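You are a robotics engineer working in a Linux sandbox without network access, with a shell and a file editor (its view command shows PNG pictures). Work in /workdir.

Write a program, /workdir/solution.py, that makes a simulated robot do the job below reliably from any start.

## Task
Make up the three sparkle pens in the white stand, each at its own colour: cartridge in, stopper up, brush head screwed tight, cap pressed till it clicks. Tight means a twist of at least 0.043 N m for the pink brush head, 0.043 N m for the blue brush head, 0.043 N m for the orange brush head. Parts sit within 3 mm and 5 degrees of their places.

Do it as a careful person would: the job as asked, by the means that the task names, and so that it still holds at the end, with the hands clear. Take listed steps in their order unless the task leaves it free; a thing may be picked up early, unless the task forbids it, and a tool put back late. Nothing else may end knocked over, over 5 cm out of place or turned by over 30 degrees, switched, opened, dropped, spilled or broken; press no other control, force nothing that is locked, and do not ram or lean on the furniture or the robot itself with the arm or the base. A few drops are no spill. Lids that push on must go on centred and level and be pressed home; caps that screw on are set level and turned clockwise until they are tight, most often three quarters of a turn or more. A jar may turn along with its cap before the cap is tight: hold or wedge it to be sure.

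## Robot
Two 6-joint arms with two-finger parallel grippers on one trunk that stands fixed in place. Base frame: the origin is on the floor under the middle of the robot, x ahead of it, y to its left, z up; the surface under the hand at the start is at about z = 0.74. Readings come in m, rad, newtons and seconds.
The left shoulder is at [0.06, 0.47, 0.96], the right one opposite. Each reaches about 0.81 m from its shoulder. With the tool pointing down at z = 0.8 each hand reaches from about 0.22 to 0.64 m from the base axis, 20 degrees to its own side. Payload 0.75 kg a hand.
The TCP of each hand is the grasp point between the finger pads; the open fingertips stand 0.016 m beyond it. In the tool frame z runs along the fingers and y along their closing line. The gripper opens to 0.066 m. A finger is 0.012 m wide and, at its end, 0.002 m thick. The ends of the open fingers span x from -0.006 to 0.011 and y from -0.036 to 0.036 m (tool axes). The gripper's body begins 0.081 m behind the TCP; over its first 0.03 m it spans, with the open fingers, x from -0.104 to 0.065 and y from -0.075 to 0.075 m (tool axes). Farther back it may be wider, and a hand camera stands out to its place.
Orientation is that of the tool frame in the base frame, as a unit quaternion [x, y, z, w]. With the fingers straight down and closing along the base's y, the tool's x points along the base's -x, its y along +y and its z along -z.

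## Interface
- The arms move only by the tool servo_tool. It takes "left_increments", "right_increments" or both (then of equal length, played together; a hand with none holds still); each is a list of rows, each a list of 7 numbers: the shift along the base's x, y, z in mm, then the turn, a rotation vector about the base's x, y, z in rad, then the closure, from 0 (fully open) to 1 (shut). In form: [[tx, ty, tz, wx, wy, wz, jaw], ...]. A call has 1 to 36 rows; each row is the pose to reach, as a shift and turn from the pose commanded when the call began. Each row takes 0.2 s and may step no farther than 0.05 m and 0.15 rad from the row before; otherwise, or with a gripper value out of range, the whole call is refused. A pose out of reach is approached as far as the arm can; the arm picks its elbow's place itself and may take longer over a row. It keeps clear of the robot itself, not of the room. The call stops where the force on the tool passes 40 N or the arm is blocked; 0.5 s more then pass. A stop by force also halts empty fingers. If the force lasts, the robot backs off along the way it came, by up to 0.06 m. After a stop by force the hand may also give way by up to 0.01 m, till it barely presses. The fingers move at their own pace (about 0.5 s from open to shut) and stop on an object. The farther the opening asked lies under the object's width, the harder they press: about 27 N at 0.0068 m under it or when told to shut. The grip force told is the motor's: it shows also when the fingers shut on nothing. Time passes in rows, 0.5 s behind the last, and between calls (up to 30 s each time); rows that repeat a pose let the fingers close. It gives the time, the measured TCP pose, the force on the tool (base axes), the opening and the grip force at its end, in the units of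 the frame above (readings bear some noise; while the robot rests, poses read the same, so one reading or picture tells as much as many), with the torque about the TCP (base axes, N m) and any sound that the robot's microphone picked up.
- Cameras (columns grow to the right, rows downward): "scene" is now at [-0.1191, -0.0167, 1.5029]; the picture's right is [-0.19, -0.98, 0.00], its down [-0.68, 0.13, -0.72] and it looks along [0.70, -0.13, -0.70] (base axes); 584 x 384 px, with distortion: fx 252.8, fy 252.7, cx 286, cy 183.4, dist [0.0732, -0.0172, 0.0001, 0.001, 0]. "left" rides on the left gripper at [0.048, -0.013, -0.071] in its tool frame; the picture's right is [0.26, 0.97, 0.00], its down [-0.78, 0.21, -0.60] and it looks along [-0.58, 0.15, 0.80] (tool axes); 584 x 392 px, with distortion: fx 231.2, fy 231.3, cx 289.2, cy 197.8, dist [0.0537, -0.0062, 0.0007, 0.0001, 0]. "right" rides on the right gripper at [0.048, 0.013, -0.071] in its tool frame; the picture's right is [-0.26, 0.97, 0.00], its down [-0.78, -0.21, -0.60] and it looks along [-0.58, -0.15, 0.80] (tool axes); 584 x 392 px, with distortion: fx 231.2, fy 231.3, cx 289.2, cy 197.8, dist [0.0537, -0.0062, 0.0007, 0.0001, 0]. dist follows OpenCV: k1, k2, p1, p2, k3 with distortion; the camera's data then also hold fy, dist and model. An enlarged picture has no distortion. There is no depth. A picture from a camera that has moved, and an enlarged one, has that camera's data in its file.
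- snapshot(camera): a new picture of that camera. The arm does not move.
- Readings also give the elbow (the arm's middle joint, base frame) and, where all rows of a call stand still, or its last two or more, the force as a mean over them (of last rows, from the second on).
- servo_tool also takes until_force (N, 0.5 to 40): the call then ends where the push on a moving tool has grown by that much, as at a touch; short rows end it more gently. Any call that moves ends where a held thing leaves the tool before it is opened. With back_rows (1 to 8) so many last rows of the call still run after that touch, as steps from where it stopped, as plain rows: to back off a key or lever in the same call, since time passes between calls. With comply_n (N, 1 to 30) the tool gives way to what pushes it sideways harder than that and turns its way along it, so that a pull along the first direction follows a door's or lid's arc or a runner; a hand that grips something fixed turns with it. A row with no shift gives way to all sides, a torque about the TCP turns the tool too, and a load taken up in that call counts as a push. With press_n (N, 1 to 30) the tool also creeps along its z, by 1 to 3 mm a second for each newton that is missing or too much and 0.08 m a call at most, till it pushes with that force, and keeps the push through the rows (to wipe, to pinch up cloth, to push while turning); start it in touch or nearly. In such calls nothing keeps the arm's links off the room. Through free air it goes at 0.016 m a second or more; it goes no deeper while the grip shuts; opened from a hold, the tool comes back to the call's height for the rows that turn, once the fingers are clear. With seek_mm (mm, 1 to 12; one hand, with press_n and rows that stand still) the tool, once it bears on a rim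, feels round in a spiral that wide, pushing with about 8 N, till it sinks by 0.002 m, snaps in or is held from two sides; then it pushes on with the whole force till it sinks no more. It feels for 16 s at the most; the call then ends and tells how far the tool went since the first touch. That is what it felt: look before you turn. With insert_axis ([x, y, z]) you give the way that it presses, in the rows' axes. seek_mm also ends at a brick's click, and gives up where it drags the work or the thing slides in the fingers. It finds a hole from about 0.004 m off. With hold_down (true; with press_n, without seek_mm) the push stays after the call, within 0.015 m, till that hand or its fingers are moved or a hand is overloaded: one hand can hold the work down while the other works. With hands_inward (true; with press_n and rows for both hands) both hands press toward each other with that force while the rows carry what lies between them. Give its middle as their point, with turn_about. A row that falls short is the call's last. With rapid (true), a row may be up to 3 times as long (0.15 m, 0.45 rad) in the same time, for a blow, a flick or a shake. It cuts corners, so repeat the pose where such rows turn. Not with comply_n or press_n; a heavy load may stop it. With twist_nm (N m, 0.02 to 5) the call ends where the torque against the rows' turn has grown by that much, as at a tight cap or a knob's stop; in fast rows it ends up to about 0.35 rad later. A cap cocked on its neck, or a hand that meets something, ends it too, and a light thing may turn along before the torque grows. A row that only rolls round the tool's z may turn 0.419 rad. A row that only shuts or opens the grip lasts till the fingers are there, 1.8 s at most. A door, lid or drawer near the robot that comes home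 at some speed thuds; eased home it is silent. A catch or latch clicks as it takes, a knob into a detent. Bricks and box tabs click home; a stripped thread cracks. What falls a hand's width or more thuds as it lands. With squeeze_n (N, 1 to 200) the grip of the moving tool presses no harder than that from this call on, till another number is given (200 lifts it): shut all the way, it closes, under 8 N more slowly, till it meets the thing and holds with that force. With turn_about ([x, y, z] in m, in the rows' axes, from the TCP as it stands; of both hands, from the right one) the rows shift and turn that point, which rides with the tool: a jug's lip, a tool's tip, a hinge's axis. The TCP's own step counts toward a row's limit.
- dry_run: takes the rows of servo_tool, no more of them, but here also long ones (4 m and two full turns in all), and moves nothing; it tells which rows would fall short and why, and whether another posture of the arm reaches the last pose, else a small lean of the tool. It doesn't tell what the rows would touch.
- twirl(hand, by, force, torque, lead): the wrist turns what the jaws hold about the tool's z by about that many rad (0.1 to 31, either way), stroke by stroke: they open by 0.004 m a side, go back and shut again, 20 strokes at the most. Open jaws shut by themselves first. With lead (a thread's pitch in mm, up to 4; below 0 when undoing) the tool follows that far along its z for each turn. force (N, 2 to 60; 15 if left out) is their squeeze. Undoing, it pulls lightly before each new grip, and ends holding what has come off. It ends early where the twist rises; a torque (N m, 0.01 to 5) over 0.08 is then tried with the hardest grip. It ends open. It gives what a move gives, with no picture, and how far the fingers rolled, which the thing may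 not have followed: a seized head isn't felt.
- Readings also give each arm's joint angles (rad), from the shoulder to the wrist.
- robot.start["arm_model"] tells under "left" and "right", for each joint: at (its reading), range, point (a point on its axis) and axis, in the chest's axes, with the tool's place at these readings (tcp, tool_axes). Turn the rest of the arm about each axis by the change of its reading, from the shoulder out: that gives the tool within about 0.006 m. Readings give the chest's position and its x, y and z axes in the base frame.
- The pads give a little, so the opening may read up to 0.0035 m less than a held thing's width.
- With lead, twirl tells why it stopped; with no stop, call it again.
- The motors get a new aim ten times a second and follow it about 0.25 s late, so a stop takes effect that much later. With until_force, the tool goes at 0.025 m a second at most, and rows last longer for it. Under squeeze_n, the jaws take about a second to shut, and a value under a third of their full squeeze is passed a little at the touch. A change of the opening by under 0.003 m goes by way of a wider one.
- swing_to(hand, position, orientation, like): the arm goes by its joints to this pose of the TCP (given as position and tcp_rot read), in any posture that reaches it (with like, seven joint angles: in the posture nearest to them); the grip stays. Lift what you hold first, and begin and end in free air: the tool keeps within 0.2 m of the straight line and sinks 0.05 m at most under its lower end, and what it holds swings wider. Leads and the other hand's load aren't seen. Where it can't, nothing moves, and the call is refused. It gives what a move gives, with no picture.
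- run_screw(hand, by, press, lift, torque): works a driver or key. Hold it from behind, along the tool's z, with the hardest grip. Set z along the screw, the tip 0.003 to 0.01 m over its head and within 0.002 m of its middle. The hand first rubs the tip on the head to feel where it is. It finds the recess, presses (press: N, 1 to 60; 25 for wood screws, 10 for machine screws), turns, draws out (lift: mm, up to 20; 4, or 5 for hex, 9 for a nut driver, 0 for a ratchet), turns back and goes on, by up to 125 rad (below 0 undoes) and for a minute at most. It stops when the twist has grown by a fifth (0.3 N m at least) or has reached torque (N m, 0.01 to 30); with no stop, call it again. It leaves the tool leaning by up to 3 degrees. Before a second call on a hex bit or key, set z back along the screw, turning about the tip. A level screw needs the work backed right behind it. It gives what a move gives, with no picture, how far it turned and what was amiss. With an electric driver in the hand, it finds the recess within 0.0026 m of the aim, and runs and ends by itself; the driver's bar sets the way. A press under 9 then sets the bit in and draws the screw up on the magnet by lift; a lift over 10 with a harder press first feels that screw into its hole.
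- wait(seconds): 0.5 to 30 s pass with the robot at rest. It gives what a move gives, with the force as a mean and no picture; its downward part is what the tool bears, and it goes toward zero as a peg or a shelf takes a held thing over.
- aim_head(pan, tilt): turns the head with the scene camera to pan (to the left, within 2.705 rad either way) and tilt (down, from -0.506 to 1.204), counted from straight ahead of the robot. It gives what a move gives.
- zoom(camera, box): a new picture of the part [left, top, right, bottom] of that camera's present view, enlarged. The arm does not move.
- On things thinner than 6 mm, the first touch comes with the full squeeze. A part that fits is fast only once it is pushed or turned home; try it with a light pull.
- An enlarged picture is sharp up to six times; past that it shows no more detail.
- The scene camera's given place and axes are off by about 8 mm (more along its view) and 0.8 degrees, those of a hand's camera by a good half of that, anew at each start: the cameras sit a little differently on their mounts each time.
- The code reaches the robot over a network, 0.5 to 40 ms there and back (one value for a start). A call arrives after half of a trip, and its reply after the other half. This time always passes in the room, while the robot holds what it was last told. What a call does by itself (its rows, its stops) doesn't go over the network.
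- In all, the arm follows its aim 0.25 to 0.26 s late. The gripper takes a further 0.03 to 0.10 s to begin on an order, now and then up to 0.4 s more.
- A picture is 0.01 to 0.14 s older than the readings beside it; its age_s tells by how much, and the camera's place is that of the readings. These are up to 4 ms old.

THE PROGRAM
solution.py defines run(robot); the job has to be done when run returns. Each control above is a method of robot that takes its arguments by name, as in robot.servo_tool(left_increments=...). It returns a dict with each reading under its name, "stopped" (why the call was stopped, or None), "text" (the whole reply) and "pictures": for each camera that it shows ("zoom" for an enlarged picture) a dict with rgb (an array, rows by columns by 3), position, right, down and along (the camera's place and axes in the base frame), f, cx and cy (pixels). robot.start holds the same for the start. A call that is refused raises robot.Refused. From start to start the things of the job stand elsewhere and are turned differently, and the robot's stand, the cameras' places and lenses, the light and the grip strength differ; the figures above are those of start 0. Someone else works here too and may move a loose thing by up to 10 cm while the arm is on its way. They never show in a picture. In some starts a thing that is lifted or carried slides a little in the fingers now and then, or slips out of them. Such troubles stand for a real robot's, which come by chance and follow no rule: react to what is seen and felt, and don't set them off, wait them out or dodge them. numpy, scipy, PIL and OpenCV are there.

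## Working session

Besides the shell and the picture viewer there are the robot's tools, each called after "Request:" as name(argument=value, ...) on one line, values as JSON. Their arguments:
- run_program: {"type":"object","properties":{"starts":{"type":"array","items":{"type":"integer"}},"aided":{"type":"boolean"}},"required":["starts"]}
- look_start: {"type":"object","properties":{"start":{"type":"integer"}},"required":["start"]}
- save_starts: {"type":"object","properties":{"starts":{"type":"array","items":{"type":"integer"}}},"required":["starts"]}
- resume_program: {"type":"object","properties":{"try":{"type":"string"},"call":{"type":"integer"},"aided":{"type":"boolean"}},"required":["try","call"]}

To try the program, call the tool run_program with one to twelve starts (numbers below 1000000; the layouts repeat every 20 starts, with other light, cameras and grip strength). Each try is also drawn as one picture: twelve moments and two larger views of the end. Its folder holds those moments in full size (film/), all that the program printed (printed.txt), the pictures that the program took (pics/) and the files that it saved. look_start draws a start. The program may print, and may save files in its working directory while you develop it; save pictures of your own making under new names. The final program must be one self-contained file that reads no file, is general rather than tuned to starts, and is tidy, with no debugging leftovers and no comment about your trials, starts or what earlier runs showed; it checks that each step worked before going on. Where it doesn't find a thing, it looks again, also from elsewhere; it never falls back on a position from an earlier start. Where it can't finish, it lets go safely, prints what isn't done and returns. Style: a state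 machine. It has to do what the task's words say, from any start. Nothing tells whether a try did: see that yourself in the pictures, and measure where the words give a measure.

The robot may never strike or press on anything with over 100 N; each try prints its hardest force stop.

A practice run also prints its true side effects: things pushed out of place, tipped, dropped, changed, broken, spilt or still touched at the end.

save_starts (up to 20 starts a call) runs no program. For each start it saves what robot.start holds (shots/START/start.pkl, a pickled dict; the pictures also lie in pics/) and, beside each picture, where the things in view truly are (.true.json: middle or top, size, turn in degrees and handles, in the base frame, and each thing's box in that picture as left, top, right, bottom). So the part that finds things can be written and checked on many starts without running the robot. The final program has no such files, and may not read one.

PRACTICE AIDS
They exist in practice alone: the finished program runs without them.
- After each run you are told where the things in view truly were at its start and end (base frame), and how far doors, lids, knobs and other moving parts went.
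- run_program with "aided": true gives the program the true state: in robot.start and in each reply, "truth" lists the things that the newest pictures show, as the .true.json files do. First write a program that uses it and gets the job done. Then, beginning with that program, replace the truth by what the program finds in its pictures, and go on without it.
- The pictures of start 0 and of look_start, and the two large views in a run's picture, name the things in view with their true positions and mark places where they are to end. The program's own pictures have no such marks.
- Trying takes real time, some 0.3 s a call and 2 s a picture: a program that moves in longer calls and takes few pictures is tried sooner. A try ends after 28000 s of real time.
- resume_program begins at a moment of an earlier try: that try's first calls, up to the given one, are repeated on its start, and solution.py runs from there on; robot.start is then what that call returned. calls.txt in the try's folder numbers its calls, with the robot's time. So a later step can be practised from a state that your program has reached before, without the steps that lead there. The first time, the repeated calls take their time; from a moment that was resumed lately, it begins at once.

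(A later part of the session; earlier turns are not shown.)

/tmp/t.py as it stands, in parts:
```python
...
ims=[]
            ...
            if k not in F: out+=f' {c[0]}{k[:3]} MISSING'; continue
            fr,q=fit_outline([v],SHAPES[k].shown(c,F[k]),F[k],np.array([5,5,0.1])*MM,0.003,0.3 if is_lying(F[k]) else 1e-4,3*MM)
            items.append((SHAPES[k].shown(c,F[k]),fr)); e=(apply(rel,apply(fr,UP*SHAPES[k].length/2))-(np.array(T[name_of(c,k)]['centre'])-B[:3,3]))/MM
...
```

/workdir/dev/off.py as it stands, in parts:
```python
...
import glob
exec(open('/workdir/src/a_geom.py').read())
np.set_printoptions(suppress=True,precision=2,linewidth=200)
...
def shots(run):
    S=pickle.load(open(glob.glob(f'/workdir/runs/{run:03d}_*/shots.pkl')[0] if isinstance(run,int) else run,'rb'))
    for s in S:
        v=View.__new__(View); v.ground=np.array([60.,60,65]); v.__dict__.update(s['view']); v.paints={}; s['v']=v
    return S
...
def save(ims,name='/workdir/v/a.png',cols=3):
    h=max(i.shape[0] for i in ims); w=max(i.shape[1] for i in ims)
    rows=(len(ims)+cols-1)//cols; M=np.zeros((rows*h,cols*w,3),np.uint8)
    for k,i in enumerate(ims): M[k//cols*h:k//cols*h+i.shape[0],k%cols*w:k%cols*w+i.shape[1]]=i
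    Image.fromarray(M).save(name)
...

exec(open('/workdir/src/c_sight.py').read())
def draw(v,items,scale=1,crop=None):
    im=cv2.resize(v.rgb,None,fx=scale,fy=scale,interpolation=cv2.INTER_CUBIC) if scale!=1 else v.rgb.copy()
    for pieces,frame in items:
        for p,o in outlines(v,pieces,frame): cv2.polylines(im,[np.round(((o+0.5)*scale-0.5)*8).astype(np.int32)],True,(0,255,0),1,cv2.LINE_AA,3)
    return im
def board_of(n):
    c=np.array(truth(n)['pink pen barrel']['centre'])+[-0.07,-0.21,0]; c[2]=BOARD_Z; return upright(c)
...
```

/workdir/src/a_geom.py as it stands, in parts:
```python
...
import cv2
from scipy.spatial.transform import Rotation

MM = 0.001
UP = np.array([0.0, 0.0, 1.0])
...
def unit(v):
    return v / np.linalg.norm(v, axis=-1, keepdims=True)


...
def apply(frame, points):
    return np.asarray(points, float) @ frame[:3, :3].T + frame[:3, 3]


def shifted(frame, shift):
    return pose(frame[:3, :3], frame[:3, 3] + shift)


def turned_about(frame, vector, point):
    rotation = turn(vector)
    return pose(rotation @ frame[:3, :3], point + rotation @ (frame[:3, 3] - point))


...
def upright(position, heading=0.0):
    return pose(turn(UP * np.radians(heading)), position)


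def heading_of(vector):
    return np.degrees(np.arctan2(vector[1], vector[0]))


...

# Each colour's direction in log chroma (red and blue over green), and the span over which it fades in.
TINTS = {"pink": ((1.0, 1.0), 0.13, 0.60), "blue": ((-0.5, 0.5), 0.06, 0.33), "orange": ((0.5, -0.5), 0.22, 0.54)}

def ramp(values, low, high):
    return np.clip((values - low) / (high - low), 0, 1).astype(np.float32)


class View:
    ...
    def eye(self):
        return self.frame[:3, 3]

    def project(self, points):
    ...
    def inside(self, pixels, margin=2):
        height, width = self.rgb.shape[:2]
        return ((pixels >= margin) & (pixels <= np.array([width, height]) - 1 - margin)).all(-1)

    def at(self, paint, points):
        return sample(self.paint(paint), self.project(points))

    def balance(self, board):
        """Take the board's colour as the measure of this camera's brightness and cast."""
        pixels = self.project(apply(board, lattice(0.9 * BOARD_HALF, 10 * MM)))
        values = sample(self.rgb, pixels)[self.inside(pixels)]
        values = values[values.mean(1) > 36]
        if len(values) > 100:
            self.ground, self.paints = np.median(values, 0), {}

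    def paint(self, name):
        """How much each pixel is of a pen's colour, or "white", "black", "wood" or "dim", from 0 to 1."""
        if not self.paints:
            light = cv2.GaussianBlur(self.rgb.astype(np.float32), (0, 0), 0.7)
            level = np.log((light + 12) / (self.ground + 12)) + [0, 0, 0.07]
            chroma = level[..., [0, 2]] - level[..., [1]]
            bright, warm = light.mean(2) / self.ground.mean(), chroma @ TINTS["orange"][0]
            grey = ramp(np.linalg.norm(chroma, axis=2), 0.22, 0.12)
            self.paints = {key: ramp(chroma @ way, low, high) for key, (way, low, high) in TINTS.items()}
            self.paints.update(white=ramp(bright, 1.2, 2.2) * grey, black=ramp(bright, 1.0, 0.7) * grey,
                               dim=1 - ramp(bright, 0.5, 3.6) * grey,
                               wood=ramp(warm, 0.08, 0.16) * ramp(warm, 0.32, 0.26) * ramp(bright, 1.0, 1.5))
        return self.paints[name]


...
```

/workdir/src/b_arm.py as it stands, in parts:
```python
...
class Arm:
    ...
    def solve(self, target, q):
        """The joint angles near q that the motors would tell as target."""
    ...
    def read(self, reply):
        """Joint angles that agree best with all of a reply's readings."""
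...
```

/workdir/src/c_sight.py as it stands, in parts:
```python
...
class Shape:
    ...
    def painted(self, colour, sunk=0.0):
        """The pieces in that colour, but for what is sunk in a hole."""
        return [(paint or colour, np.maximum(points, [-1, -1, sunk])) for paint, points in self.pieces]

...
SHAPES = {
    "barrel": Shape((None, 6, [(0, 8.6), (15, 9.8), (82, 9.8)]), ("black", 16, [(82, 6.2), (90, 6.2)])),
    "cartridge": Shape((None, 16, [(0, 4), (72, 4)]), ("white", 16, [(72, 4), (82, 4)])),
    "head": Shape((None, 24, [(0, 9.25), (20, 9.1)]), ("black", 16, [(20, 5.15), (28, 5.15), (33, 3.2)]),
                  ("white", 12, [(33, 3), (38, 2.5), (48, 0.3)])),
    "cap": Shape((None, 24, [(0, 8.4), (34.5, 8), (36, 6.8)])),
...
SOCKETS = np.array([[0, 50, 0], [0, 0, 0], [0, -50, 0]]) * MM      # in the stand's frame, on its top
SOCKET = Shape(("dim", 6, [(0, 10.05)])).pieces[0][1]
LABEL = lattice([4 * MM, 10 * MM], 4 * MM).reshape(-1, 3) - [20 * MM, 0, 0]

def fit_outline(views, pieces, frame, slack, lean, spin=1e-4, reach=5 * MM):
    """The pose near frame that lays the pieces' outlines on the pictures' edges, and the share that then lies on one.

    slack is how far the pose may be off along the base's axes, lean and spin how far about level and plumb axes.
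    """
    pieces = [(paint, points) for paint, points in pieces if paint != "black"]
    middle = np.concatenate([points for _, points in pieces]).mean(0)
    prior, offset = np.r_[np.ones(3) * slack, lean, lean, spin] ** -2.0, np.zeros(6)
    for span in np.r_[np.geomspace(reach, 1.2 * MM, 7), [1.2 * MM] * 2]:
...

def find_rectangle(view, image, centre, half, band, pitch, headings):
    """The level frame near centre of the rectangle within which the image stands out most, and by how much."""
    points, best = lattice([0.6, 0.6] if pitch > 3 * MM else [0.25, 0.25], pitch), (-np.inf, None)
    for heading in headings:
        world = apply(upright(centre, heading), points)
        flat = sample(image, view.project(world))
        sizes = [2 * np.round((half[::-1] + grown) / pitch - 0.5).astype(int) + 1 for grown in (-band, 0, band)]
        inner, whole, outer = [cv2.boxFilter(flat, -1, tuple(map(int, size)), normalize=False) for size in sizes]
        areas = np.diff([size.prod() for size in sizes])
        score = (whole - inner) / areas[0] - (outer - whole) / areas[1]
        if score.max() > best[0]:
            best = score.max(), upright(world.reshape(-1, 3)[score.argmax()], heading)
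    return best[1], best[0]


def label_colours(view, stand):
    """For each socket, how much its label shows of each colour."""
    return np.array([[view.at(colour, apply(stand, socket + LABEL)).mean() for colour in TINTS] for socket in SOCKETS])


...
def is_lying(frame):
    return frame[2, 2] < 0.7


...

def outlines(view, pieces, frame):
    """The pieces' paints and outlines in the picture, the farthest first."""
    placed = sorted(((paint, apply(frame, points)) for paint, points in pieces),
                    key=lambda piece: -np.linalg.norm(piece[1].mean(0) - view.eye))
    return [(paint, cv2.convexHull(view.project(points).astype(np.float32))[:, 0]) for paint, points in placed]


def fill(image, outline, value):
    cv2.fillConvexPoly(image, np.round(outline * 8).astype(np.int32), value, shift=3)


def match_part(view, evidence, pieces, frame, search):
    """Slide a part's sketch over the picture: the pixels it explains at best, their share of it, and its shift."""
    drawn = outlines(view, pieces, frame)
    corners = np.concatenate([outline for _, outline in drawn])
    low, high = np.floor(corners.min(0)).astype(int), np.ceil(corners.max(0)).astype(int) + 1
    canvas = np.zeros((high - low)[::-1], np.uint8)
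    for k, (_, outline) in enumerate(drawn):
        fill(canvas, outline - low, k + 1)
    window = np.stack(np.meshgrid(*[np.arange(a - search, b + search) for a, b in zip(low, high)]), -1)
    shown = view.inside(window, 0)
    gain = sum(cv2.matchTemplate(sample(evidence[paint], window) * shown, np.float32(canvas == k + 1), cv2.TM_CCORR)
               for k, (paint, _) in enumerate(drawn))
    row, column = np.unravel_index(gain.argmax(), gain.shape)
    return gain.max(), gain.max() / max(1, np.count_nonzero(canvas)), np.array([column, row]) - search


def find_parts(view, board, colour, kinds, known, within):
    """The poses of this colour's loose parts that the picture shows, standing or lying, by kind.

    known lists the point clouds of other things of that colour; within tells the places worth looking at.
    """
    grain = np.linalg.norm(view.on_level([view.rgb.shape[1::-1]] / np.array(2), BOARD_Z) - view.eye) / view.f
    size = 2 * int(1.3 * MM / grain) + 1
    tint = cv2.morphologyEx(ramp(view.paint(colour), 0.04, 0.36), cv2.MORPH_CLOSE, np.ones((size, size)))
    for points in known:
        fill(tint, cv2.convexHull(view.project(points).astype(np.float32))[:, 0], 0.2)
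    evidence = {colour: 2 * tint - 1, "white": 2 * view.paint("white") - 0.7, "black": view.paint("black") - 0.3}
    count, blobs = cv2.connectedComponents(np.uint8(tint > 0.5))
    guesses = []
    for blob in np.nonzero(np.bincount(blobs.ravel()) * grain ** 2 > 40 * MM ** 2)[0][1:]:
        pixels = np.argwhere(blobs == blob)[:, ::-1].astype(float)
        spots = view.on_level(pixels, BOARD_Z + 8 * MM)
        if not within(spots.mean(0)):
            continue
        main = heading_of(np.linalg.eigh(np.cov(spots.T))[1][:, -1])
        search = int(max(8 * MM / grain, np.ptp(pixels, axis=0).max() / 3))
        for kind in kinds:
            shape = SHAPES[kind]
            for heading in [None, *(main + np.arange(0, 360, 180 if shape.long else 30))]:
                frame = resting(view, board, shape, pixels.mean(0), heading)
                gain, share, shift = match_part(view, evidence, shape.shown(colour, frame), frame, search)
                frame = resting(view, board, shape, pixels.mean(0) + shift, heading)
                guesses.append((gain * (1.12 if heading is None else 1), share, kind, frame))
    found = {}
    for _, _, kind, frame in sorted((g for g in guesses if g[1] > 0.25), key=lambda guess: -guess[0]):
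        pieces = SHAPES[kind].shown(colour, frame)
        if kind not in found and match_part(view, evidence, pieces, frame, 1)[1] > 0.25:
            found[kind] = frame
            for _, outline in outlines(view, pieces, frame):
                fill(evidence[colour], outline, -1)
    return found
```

View /workdir/v/a.png

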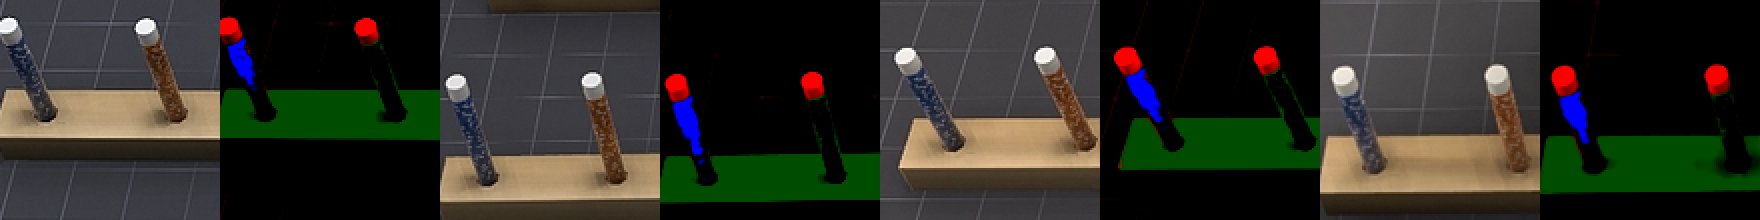

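```bash
cd /workdir; python3 - <<'E'
s=open('src/c_sight.py').read()
s=s.replace('''        search = int(max(8 * MM / grain, np.ptp(pixels, axis=0).max() / 3))
        for kind in kinds:
            shape = SHAPES[kind]
''','''        for kind in kinds:
            shape = SHAPES[kind]
            search = int(max(shape.length / 4 / grain, np.ptp(pixels, axis=0).max() / 3))
''')
s=s.replace("colour: 2 * tint - 1,","colour: 1.7 * tint - 0.7,").replace("outline, 0.2)","outline, 0.2)").replace("fill(evidence[colour], outline, -1)","fill(evidence[colour], outline, -0.7)")
open('src/c_sight.py','w').write(s)
E
python3 /tmp/t.py | grep -o "bcar [^b]*\|[a-z]* [-0-9.,]* q[0-9.]* L[-0-9]*" | tr '\n' ';'; echo
cat > /tmp/t4.py <<'E'
exec(open('/workdir/dev/off.py').read())
import time
B=board_of(0); S0=B[:3,3]+[0.04,-0.05,0.03]; ims=[]
def pair(S,tag):
    L=[s for s in S if s['tag'] in(tag,tag+'z')]; out=[]
    for w,z in zip(L[::2],L[1::2]): w['v'].balance(B); z['v'].ground=w['v'].ground; out.append(z['v'])
    return out
rng=np.random.default_rng(0)
for run,tag,kind,z,yaw,sunk in((16,'bhover','barrel',0.785,-60,0),(16,'bfree','barrel',0.758,0,0.024),(16,'chover','cartridge',0.851,0,0),(16,'hhover','head',0.851,0,0),(16,'hhover','barrel',0.758,0,0.024),(16,'hfree','head',0.845,0,0),(21,'hover','cap',0.891,0,0),(21,'hover','head',0.840,0,0),(21,'free','cap',0.860,0,0),(16,'bhover','socket',0.782,0,0)):
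    V=pair(shots(run),tag); pcs=[('dim',SOCKET)] if kind=='socket' else SHAPES[kind].painted('orange',sunk); R=[]; t=time.time()
    ref=UP*0.082 if sunk else UP*0
    for k in range(6):
        f0=upright(S0*[1,1,0]+UP*z+rng.normal(size=3)*1.5*MM*(k>0),yaw)
        f,q=fit_outline(V,pcs,f0,4*MM,0.001 if kind=='socket' else 0.05,0.1 if kind in('barrel','socket') else 1e-4)
        R.append(np.r_[(apply(f,ref)-S0*[1,1,0])/MM,np.degrees(f[:2,2]),heading_of(f[:3,0]),q])
    R=np.array(R); print(tag,kind,R.mean(0),'sd',R.std(0),(time.time()-t)/6)
    if kind in('cartridge','cap','head') and tag.endswith('hover') or tag=='bhover' and kind=='barrel': ims+=[cv2.resize(draw(v,[(pcs,f)]),None,fx=0.65,fy=0.65,interpolation=cv2.INTER_AREA) for v in V]
save(ims[:8],cols=4)
E
python3 /tmp/t4.py
```

```text
bcar 1.7,1.2 q0.2 ;bcap 2.8,1.3 q0.3 L94;phea -1.0,0.2 q0.6 L-107;bcar MISSING ;phea 13.8,-4.5 q0.5 L-19;bcar MISSING ;ohea 4.7,-0.5 q0.3 L2;bcar 2.1,0.9 q0.2 ;bcar MISSING ;
bhover barrel [  0.22   0.23 784.28  -1.19  -0.3  -60.81   0.55] sd [0.09 0.08 0.05 0.24 0.04 2.01 0.01] 0.039051055908203125
bfree barrel [  1.13   0.71 835.44  -0.44  -0.38  -0.8    0.48] sd [0.   0.01 0.02 0.03 0.02 0.1  0.  ] 0.03039507071177165
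chover cartridge [  2.96   1.38 852.31  -0.33  -0.01  -0.     0.34] sd [0.28 0.25 0.95 0.32 0.35 0.   0.02] 0.045572479565938316
hhover head [ -0.17   2.03 851.48  -0.53  -0.73  -0.01   0.31] sd [0.05 0.03 0.04 0.23 0.14 0.   0.  ] 0.034850756327311196
hhover barrel [  0.66  -0.02 839.59   0.38   0.16   1.87   0.39] sd [0.05 0.02 1.26 0.38 0.32 0.18 0.05] 0.03081544240315755
hfree head [  0.53  -0.2  843.76   0.99   0.38  -0.01   0.29] sd [0.02 0.27 2.05 0.2  0.94 0.02 0.03] 0.036335269610087075
hover cap [ -1.93   1.55 890.54   0.26   0.44  -0.     0.38] sd [0.17 0.22 2.12 0.19 0.22 0.   0.02] 0.03280226389567057
hover head [ -0.38  -0.25 838.54   0.7    0.68  -0.01   0.26] sd [0.05 0.07 0.16 0.05 0.1  0.   0.01] 0.03988262017567953
free cap [  0.36   0.38 859.83   0.32  -0.91   0.01   0.38] sd [0.09 0.04 1.99 0.31 0.07 0.   0.03] 0.028659542401631672
bhover socket [  0.5   -0.2  784.98  -0.    -0.    -0.2    0.38] sd [0.03 0.03 0.06 0.   0.   0.04 0.  ] 0.021086812019348145
```

View /workdir/v/a.png

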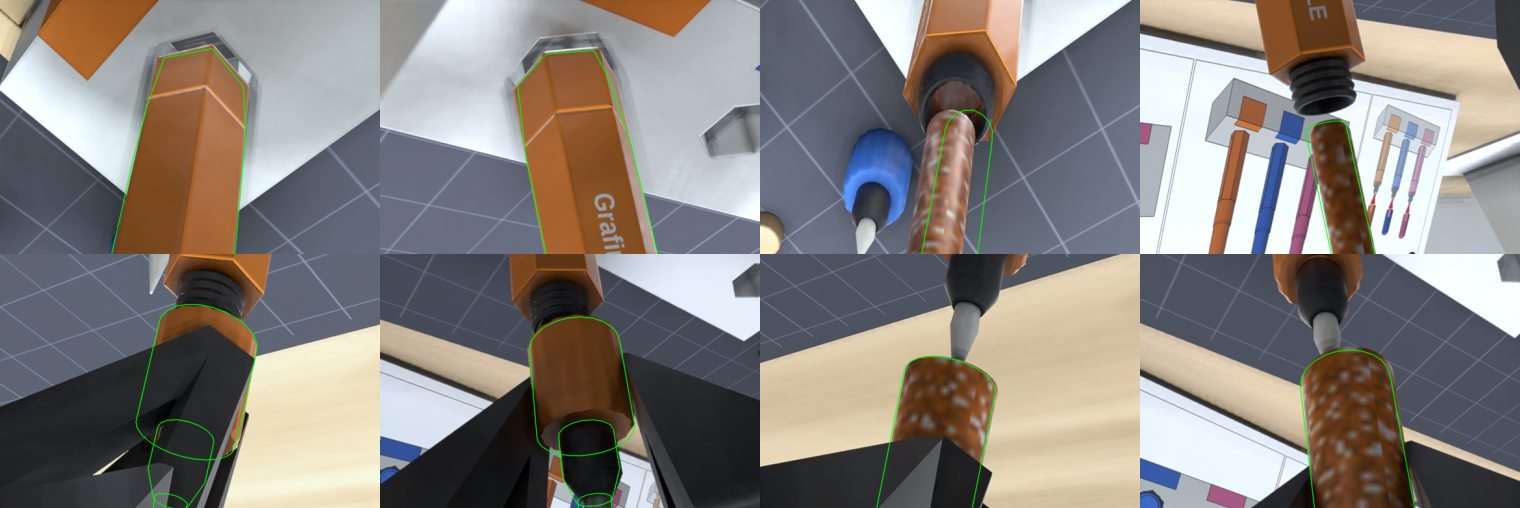

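```bash
cd /workdir; python3 - <<'E'
s=open('src/a_geom.py').read()
a=s.index('# Each colour'); b=s.index('def ramp')
s=s[:a]+'''# Each colour's direction in log chroma (red and blue over green), and the level from which it counts as that colour.
TINTS = {"pink": ((0.8, 0.8), 0.18), "blue": ((-0.6, 0.6), 0.11), "orange": ((0.6, -0.4), 0.27)}


'''+s[b:]
s=s.replace("self.paints = {key: ramp(chroma @ way, low, high) for key, (way, low, high) in TINTS.items()}","self.paints = {key: ramp(chroma @ way - least, -0.28, 0.28) for key, (way, least) in TINTS.items()}")
s=s.replace('''            self.paints.update(''','''            self.paints["orange"] *= ramp(chroma @ TINTS["pink"][0], 0.45, 0.2)
            self.paints.update(''')
s=s.replace("ramp(warm, 0.08, 0.16) * ramp(warm, 0.32, 0.26)","ramp(warm, 0.07, 0.14) * ramp(warm, 0.3, 0.24)")
s=s.replace("white=ramp(bright, 1.2, 2.2)","white=ramp(bright, 1.0, 2.2)")
open('src/a_geom.py','w').write(s)
s=open('src/c_sight.py').read()
a=s.index('def fit_outline'); b=s.index('def find_rectangle')
s=s[:a]+'''def outlines(view, pieces, frame):
    """Each piece's paint, and the corners of its outline in space and in the picture; the farthest piece first."""
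    result = []
    for paint, points in pieces:
        points = apply(frame, points)
        pixels = view.project(points)
        corners = cv2.convexHull(pixels.astype(np.float32), returnPoints=False)[:, 0]
        result.append((np.linalg.norm(points.mean(0) - view.eye), paint, points[corners], pixels[corners]))
    return [piece[1:] for piece in sorted(result, key=lambda piece: -piece[0])]


def edge_evidence(view, pieces, frame, offsets, width):
    """Spots on the outlines that the camera sees, their normals, and how well an edge shows at each offset from them."""
    drawn, result = outlines(view, pieces, frame), []
    apart = offsets[:, None] - offsets
    inner = np.exp(-np.abs(apart) / width) * (apart < 0) + 1e-6 * np.eye(len(offsets))
    outer = inner.T / inner.T.sum(0)
    for k, (paint, corners, _) in enumerate(drawn):
        if paint == "black":
            continue
        sides = np.roll(corners, -1, 0) - corners
        lengths = np.linalg.norm(np.cross(sides, unit(corners - view.eye)), axis=1)
        ends = np.cumsum(lengths)
        along = np.arange(0.4 * MM, ends[-1], 0.8 * MM)
        index = np.searchsorted(ends, along)
        spots = corners[index] + sides[index] * (1 - (ends[index] - along) / lengths[index])[:, None]
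        normals = unit(np.cross(sides[index], spots - view.eye))
        profile = view.at(paint, spots[:, None] + offsets[:, None] * normals[:, None])
        profile = gaussian_filter1d(profile, 1.5, axis=0, mode="wrap")
        within = profile @ (inner / inner.sum(0))
        strength = np.maximum(within - profile @ outer, 0) * ramp(within, 0.44, 0.54)
        pixels = view.project(spots)
        seen = view.inside(pixels, 6)
        for _, _, cover in drawn[k + 1:]:
            way, to = np.roll(cover, -1, 0) - cover, pixels[:, None] - cover
            seen &= (way[:, 0] * to[..., 1] < way[:, 1] * to[..., 0]).any(1)
        result.append((spots[seen], normals[seen], strength[seen]))
    return result


def doubt(slack, lean, spin=1e-4):
    """How far a pose may be off: along the base's axes, about the level ones and about the plumb one."""
    return np.diag(np.r_[np.ones(3) * slack, lean, lean, spin])


def fit_outline(views, pieces, frame, spread, pivot=None):
    """The pose near frame that lays the pieces' outlines on the pictures' edges, and the share that then lies on one.

    The columns of spread are the shifts and turns about pivot, a point of the part, by which the pose may be off.
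    """
    pivot = pieces[0][1].mean(0) if pivot is None else pivot
    grain = max(np.linalg.norm(frame[:3, 3] - view.eye) / view.f for view in views)
    dice, start, best, scope = np.random.default_rng(0), frame, np.zeros(spread.shape[1]), 1.0
    centre = apply(frame, pivot)
    arms = apply(frame, np.concatenate([points for _, points in pieces])) - centre
    sway = np.linalg.norm(spread[:3].T + np.cross(spread[3:].T, arms[:, None]), axis=2).max()
    for stage, reach in enumerate([2.5 * sway + 2 * MM, 0.6 * sway + 2 * MM, 2 * MM, 2 * MM, 2 * MM]):
        offsets, width = np.linspace(-1, 1, 81) * max(reach, 5 * grain), max(reach / 12, 0.4 * MM, grain)
        found = [part for view in views for part in edge_evidence(view, pieces, frame, offsets, width)]
        spots, normals, strength = map(np.concatenate, zip(*found))
        if len(spots) < 20:
            return frame, 0.0
        slope = np.c_[normals, np.cross(spots - centre, normals)] @ spread
        step = np.zeros_like(best)
        if stage < 2:
            votes, cloud = np.tanh(strength / 0.25)[::2], scope * np.eye(len(best))
            for _ in range(5):
                trials = step + dice.normal(size=(1200, len(best))) @ cloud
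                index = np.clip(40.5 + trials @ slope[::2].T / (offsets[1] - offsets[0]), 0, 80).astype(int)
                merit = votes[np.arange(len(votes)), index].sum(1) - 0.5 * ((best + trials) ** 2).sum(1)
                elite = trials[np.argsort(-merit)[:25]]
                step = elite[:5].mean(0)
                cloud = (elite - step)[:len(best) * 3] / np.sqrt(len(best) * 3)
                cloud = np.linalg.cholesky(cloud.T @ cloud + 1e-4 * np.eye(len(best))).T
            scope = 0.3
        else:
            peak = (strength * np.exp(-0.5 * (offsets / (0.6 * offsets[-1])) ** 2)).argmax(1)
            height = strength[np.arange(len(peak)), peak]
            crest = np.maximum(strength - 0.7 * height[:, None], 0) * (np.abs(offsets - offsets[peak, None]) < 2 * width)
            error, scale = crest @ offsets / (crest.sum(1) + 1e-9), max(0.5 * MM, 0.8 * grain)
            for _ in range(4):
                fits = ramp(height, 0.05, 0.2) / (1 + ((error - slope @ step) / scale) ** 2) ** 2
                weighted = slope.T * fits / (2 * scale) ** 2
                step = np.linalg.solve(weighted @ slope + np.eye(len(best)), weighted @ error - best)
        best = best + step
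        change = spread @ best
        centre = apply(start, pivot) + change[:3]
        frame = turned_about(shifted(start, change[:3]), change[3:], centre)
    return frame, fits.mean()


'''+s[b:]
a=s.index('def outlines(view, pieces, frame):\n    """The pieces'); b=s.index('def fill(')
s=s[:a]+s[b:]
s=s.replace("for _, outline in drawn])","for _, _, outline in drawn])").replace("for k, (_, outline) in enumerate(drawn)","for k, (_, _, outline) in enumerate(drawn)").replace("for k, (paint, _) in enumerate(drawn)","for k, (paint, _, _) in enumerate(drawn)").replace("for _, outline in outlines(","for _, _, outline in outlines(")
s=s.replace("ramp(view.paint(colour), 0.04, 0.36)","ramp(view.paint(colour), 0.44, 0.58)")
s=s.replace("[[view.at(colour, apply(stand, socket + LABEL)).mean() for colour in TINTS] for socket in SOCKETS])","[[(view.at(colour, apply(stand, socket + LABEL)) > 0.6).mean() for colour in TINTS]\n                     for socket in SOCKETS])")
open('src/c_sight.py','w').write(s)
s=open('src/a_geom.py').read()
s=s.replace("from scipy.spatial","from scipy.ndimage import gaussian_filter1d\nfrom scipy.spatial")
open('src/a_geom.py','w').write(s)
s=open('dev/off.py').read().replace("for p,o in outlines","for p,_,o in outlines"); open('dev/off.py','w').write(s)
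s=open('/tmp/t.py').read().replace("np.array([5,5,0.1])*MM,0.003,0.3 if is_lying(F[k]) else 1e-4,3*MM)","doubt(np.array([2,2,0.1])*MM,0.003,0.15 if is_lying(F[k]) else 1e-4))"); open('/tmp/t.py','w').write(s)
s=open('/tmp/t4.py').read().replace("4*MM,0.001 if kind=='socket' else 0.05,0.1 if kind in('barrel','socket') else 1e-4)","doubt(np.array([3,3,0.1 if kind=='socket' else 3])*MM,0.001 if kind=='socket' else 0.04,0.1 if kind in('barrel','socket') else 1e-4))").replace("1.5*MM*(k>0)","2.5*MM*(k>0)*[1,1,kind!='socket']"); open('/tmp/t4.py','w').write(s)
E
python3 /tmp/t.py | grep -v "again\|board"; python3 /tmp/t4.py
```

```text
   pbar -0.3,-0.2 q0.5 pcar 0.8,0.5 q0.4 phea -0.1,0.4 q0.5 pcap 0.3,-0.1 q0.6 bbar 0.7,0.4 q0.4 bcar 1.5,1.0 q0.3 bhea -0.0,0.3 q0.6 bcap 1.9,-0.9 q0.4 L-88 obar -0.9,-0.2 q0.6 ocar 0.3,0.6 q0.4 ohea 0.7,0.1 q0.7 ocap 0.8,-0.1 q0.5 1.9634292125701904
   pbar -0.7,0.5 q0.5 pcar -0.1,0.5 q0.3 phea -0.9,0.5 q0.8 L-107 pcap -0.1,0.4 q0.5 bbar 0.1,0.5 q0.5 bcar MISSING bhea -0.4,0.7 q0.6 bcap 0.1,0.4 q0.8 obar -1.2,0.0 q0.8 ocar -0.2,1.0 q0.3 ohea 0.1,0.3 q0.8 ocap 0.4,0.2 q0.4 2.4347681999206543
   pbar -0.9,-0.4 q0.6 pcar 0.1,0.2 q0.4 phea -0.5,0.5 q0.5 pcap 0.2,-0.0 q0.7 bbar 0.2,0.0 q0.4 bcar MISSING bhea -0.2,-0.0 q0.7 bcap 0.1,-0.1 q0.8 obar -1.0,-0.4 q0.6 ocar -0.3,0.4 q0.3 ohea -0.6,0.4 q0.4 L-2 ocap 0.4,0.1 q0.5 2.0628721714019775
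   pbar -0.7,-0.2 q0.5 pcar 0.6,0.1 q0.5 phea -0.0,0.5 q0.4 pcap 0.6,-0.2 q0.6 bbar 0.4,-0.0 q0.6 bcar 2.0,0.9 q0.3 bhea 0.1,0.2 q0.6 bcap 0.1,1.0 q0.5 obar -0.9,-0.4 q0.8 ocar 0.2,0.5 q0.4 ohea 0.7,-0.1 q0.7 ocap 0.8,-0.0 q0.4 1.909543752670288
   pbar -0.5,0.0 q0.6 pcar 0.6,0.2 q0.4 phea 0.0,0.7 q0.5 pcap 0.4,-0.1 q0.7 bbar 0.2,0.0 q0.6 bcar 1.4,0.7 q0.3 bhea 0.1,0.3 q0.6 bcap 0.4,-0.1 q0.9 obar -0.8,-0.3 q0.8 ocar -0.0,0.3 q0.4 ohea 0.5,-0.1 q0.7 ocap 1.0,0.1 q0.4 2.0637130737304688
bhover barrel [  0.23   0.28 784.02  -1.07  -0.59 -59.53   0.68] sd [0.08 0.02 0.03 0.24 0.06 0.8  0.01] 0.03959945837656657
bfree barrel [  0.46   0.03 839.82  -1.4   -1.08   0.13   0.63] sd [0.04 0.02 0.22 0.1  0.03 0.33 0.  ] 0.031142393747965496
chover cartridge [  2.59   1.42 852.55   0.31   0.07  -0.     0.4 ] sd [0.06 0.06 1.3  0.44 0.42 0.   0.02] 0.036996682484944664
hhover head [ -0.08   1.76 851.27  -0.47   0.25   0.     0.44] sd [0.02 0.02 0.05 0.07 0.04 0.   0.  ] 0.035874525705973305
hhover barrel [  0.77  -0.14 840.28   0.49   0.01   0.12   0.66] sd [0.03 0.05 2.31 0.55 0.56 0.11 0.12] 0.02822454770406087
hfree head [  0.93   0.01 844.43   0.02   0.23  -0.     0.43] sd [0.02 0.01 0.04 0.03 0.02 0.   0.  ] 0.03729168574015299
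hover cap [ -2.17   1.88 889.55   0.68  -0.19   0.     0.5 ] sd [0.   0.02 0.03 0.24 0.17 0.   0.  ] 0.02851426601409912
hover head [ -0.25  -0.09 838.82   0.42   0.45  -0.     0.28] sd [0.18 0.13 0.18 0.23 0.19 0.   0.  ] 0.03298656145731608
free cap [ -0.69   0.43 854.91   1.27  -0.24   0.     0.43] sd [0.37 0.08 4.55 0.48 0.1  0.   0.07] 0.029847025871276855
bhover socket [  1.53  -1.57 782.    -0.    -0.    -0.46   0.34] sd [0.01 0.02 0.   0.   0.   0.04 0.  ] 0.023210446039835613
```

```bash
cd /workdir; sed -i "s/if kind in('cartridge','cap','head') and tag.endswith('hover') or tag=='bhover' and kind=='barrel'/if kind=='cartridge' or tag=='free' or (tag,kind) in(('hover','head'),('hhover','barrel'))/" /tmp/t4.py; python3 /tmp/t4.py >/dev/null
```

```text
(no output)
```

View /workdir/v/a.png

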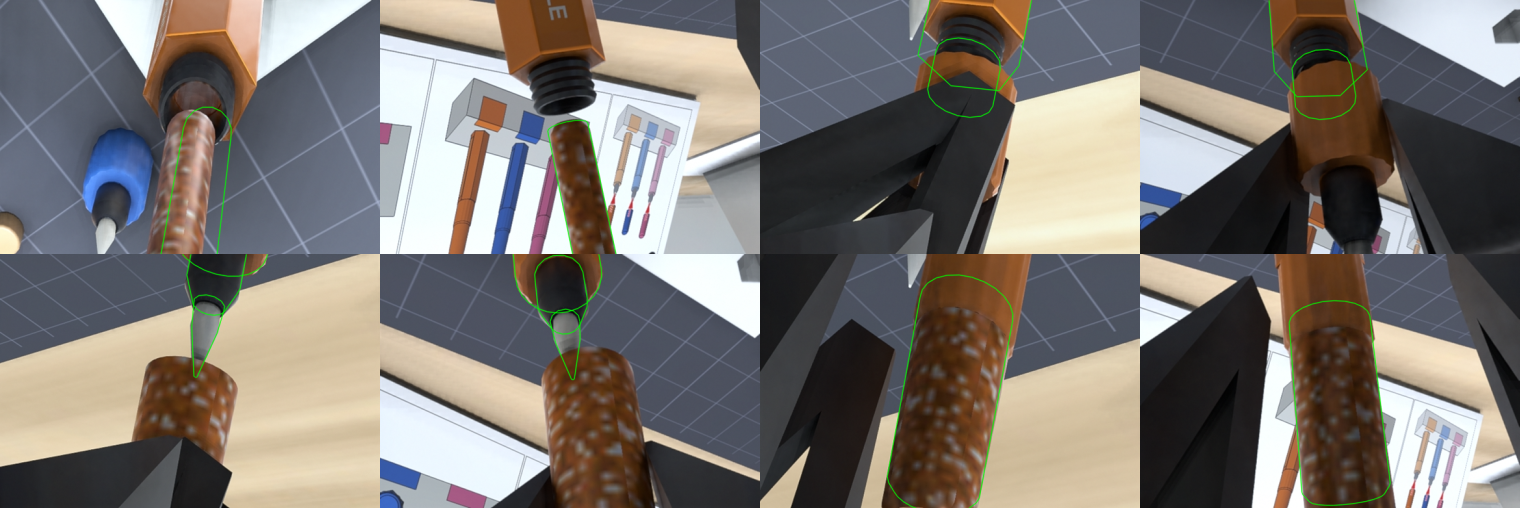

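```bash
cd /workdir; cat > /tmp/t5.py <<'E'
exec(open('/tmp/t4.py').read().split('rng=')[0])
v=pair(shots(16),'chover')[0]; print(v.ground)
for r in (200,280,360):
    seg=cv2.blur(v.rgb,(1,25))[r,205:345:7].astype(float); l=np.log((seg+12)/(v.ground+12))+[0,0,0.07]
    print(r,'u',(l[:,0]-l[:,1]).round(2),'\n    v',(l[:,2]-l[:,1]).round(2),'\n    g',seg[:,1])
E
python3 /tmp/t5.py
```

```text
[52. 56. 65.]
200 u [-0.13 -0.06 -0.01  0.01  0.02  0.01  0.02  0.04  0.27  0.25  0.29  0.49  0.43  0.37  0.27  0.2   0.25  0.25  0.45  0.09] 
    v [ 0.24  0.15  0.08  0.07  0.07  0.05  0.04  0.01 -0.09 -0.13 -0.15 -0.51 -0.35 -0.27 -0.18 -0.1  -0.12 -0.13 -0.25  0.  ] 
    g [ 58.  59.  62.  65.  64.  63.  67.  47.  89. 113. 103.  76.  90. 107. 135. 176. 153. 145.  22.  22.]
280 u [-0.37 -0.38 -0.38 -0.4  -0.01  0.02  0.33  0.33  0.28  0.33  0.47  0.41  0.32  0.26  0.22  0.3   0.25  0.15 -0.   -0.  ] 
    v [ 0.45  0.45  0.46  0.46  0.09  0.06 -0.11 -0.15 -0.15 -0.2  -0.37 -0.28 -0.2  -0.13 -0.1  -0.18 -0.15 -0.01  0.05  0.05] 
    g [126. 120. 111.  99.  60.  65.  83.  85. 115. 112.  84. 100. 130. 157. 173. 121. 125.  86.  84.  85.]
360 u [-0.   -0.01 -0.   -0.    0.29  0.29  0.36  0.41  0.45  0.33  0.25  0.26  0.27  0.3   0.45  0.35  0.01 -0.    0.01 -0.  ] 
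    v [ 0.07  0.07  0.07  0.07 -0.09 -0.13 -0.27 -0.33 -0.36 -0.26 -0.2  -0.2  -0.2  -0.2  -0.36 -0.17  0.07  0.07  0.07  0.07] 
    g [ 99. 100. 100.  99.  84.  79.  71.  79.  80. 107. 136. 154. 153. 135. 105. 114. 112. 100. 100. 101.]
```

```bash
cd /workdir; python3 - <<'E'
s=open('src/a_geom.py').read()
s=s.replace('''"pink": ((0.8, 0.8), 0.18), "blue": ((-0.6, 0.6), 0.11), "orange": ((0.6, -0.4), 0.27)''','''"pink": ((0.8, 0.8), 0.19), "blue": ((-0.6, 0.6), 0.10), "orange": ((0.85, -0.15), 0.24)''')
s=s.replace('''ramp(chroma @ TINTS["pink"][0], 0.45, 0.2)''','''np.maximum(ramp(chroma[..., 1], 0.0, -0.08), ramp(warm, 0.2, 0.1))''')
s=s.replace("ramp(warm, 0.07, 0.14) * ramp(warm, 0.3, 0.24)","ramp(warm, 0.06, 0.12) * ramp(warm, 0.27, 0.21)")
open('src/a_geom.py','w').write(s)
s=open('src/c_sight.py').read()
s=s.replace("ramp(within, 0.44, 0.54)","ramp(within, 0.39, 0.51)")
open('src/c_sight.py','w').write(s)
E
python3 /tmp/t.py | grep -v "again\|board" | cut -c1-260; python3 /tmp/t4.py | cut -c1-130
```

```text
   pbar -0.5,-0.2 q0.6 pcar 1.4,0.8 q0.4 phea 0.0,0.2 q0.4 pcap 0.4,-0.1 q0.6 bbar 0.4,0.5 q0.4 bcar 1.4,0.9 q0.3 bhea 0.0,0.3 q0.6 bcap 1.8,0.1 q0.4 L-88 obar -0.7,-0.3 q0.7 ocar 0.6,0.6 q0.5 ohea 0.3,0.3 q0.6 ocap 0.4,0.1 q0.9 3.1602048873901367
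   pbar -0.7,0.5 q0.5 pcar -0.0,0.5 q0.4 phea -0.9,0.5 q0.8 L-107 pcap -0.1,0.4 q0.5 bbar -0.1,0.5 q0.5 bcar MISSING bhea -0.4,0.7 q0.6 bcap 0.1,0.4 q0.8 obar -1.2,0.0 q0.6 ocar -0.1,0.8 q0.4 ohea -0.1,0.6 q0.7 ocap -0.2,0.5 q0.7 4.3508360385894775
   pbar -0.3,-0.3 q0.6 pcar 0.6,0.2 q0.4 phea 0.0,0.5 q0.5 pcap 0.5,0.0 q0.7 bbar 0.9,-0.0 q0.4 bcar MISSING bhea -0.0,14.5 q0.2 L79 bcap 0.6,-0.1 q0.8 obar -0.5,-0.4 q0.8 ocar 0.1,0.3 q0.4 ohea 1.1,0.1 q0.3 L0 ocap 0.4,0.1 q0.8 3.379615545272827
   pbar -0.7,-0.2 q0.6 pcar 0.6,0.1 q0.5 phea 0.0,0.6 q0.5 pcap 0.5,-0.1 q0.6 bbar 0.4,-0.0 q0.7 bcar 2.0,0.8 q0.3 bhea 0.0,0.2 q0.6 bcap 0.1,0.9 q0.5 obar -0.7,-0.3 q0.7 ocar 0.4,0.3 q0.5 ohea 0.5,0.0 q0.7 ocap 0.3,-0.0 q0.8 3.508152484893799
   pbar -0.5,0.1 q0.6 pcar 0.5,0.1 q0.4 phea 0.1,0.6 q0.5 pcap 0.4,-0.1 q0.7 bbar 0.1,-0.0 q0.6 bcar 1.3,0.6 q0.3 bhea 0.1,0.3 q0.6 bcap 0.5,-0.2 q0.9 obar -0.6,-0.3 q0.6 ocar 0.0,0.1 q0.5 ohea 0.4,0.0 q0.7 ocap 0.4,0.1 q0.7 3.804131507873535
bhover barrel [  0.13   0.37 783.93  -0.76  -0.85 -59.92   0.69] sd [0.02 0.01 0.02 0.09 0.03 0.5  0.  ] 0.0708540678024292
bfree barrel [  0.46   0.   839.88  -0.38  -0.03   0.03   0.79] sd [0.01 0.01 0.05 0.09 0.04 0.18 0.  ] 0.05865625540415446
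chover cartridge [  0.75  -0.22 853.     0.73   0.26  -0.     0.56] sd [0.03 0.06 1.68 0.31 0.28 0.   0.01] 0.06528699398040771
hhover head [ -0.05   1.75 851.08   0.09   0.1   -0.     0.45] sd [0.02 0.01 0.05 0.08 0.04 0.   0.  ] 0.06555930773417155
hhover barrel [  0.8   -0.15 840.39   0.42   0.1   -0.     0.72] sd [0.04 0.06 2.24 0.57 0.57 0.05 0.13] 0.05140117804209391
hfree head [  0.95   0.06 844.31   0.03   0.16  -0.     0.48] sd [0.01 0.01 0.03 0.01 0.01 0.   0.  ] 0.06471689542134602
hover cap [ -2.25   2.   889.55   0.75  -0.6    0.     0.57] sd [0.01 0.01 0.03 0.2  0.16 0.   0.  ] 0.04815538724263509
hover head [ -0.23  -0.13 838.97   0.34   0.52  -0.     0.29] sd [0.2  0.12 0.13 0.27 0.18 0.   0.01] 0.05775654315948486
free cap [ -0.42   0.39 855.71   0.61   0.07  -0.     0.52] sd [0.13 0.01 4.01 0.18 0.05 0.   0.09] 0.05348126093546549
bhover socket [  1.53  -1.57 782.    -0.    -0.    -0.45   0.34] sd [0.01 0.02 0.   0.   0.   0.04 0.  ] 0.0410686731338501
```

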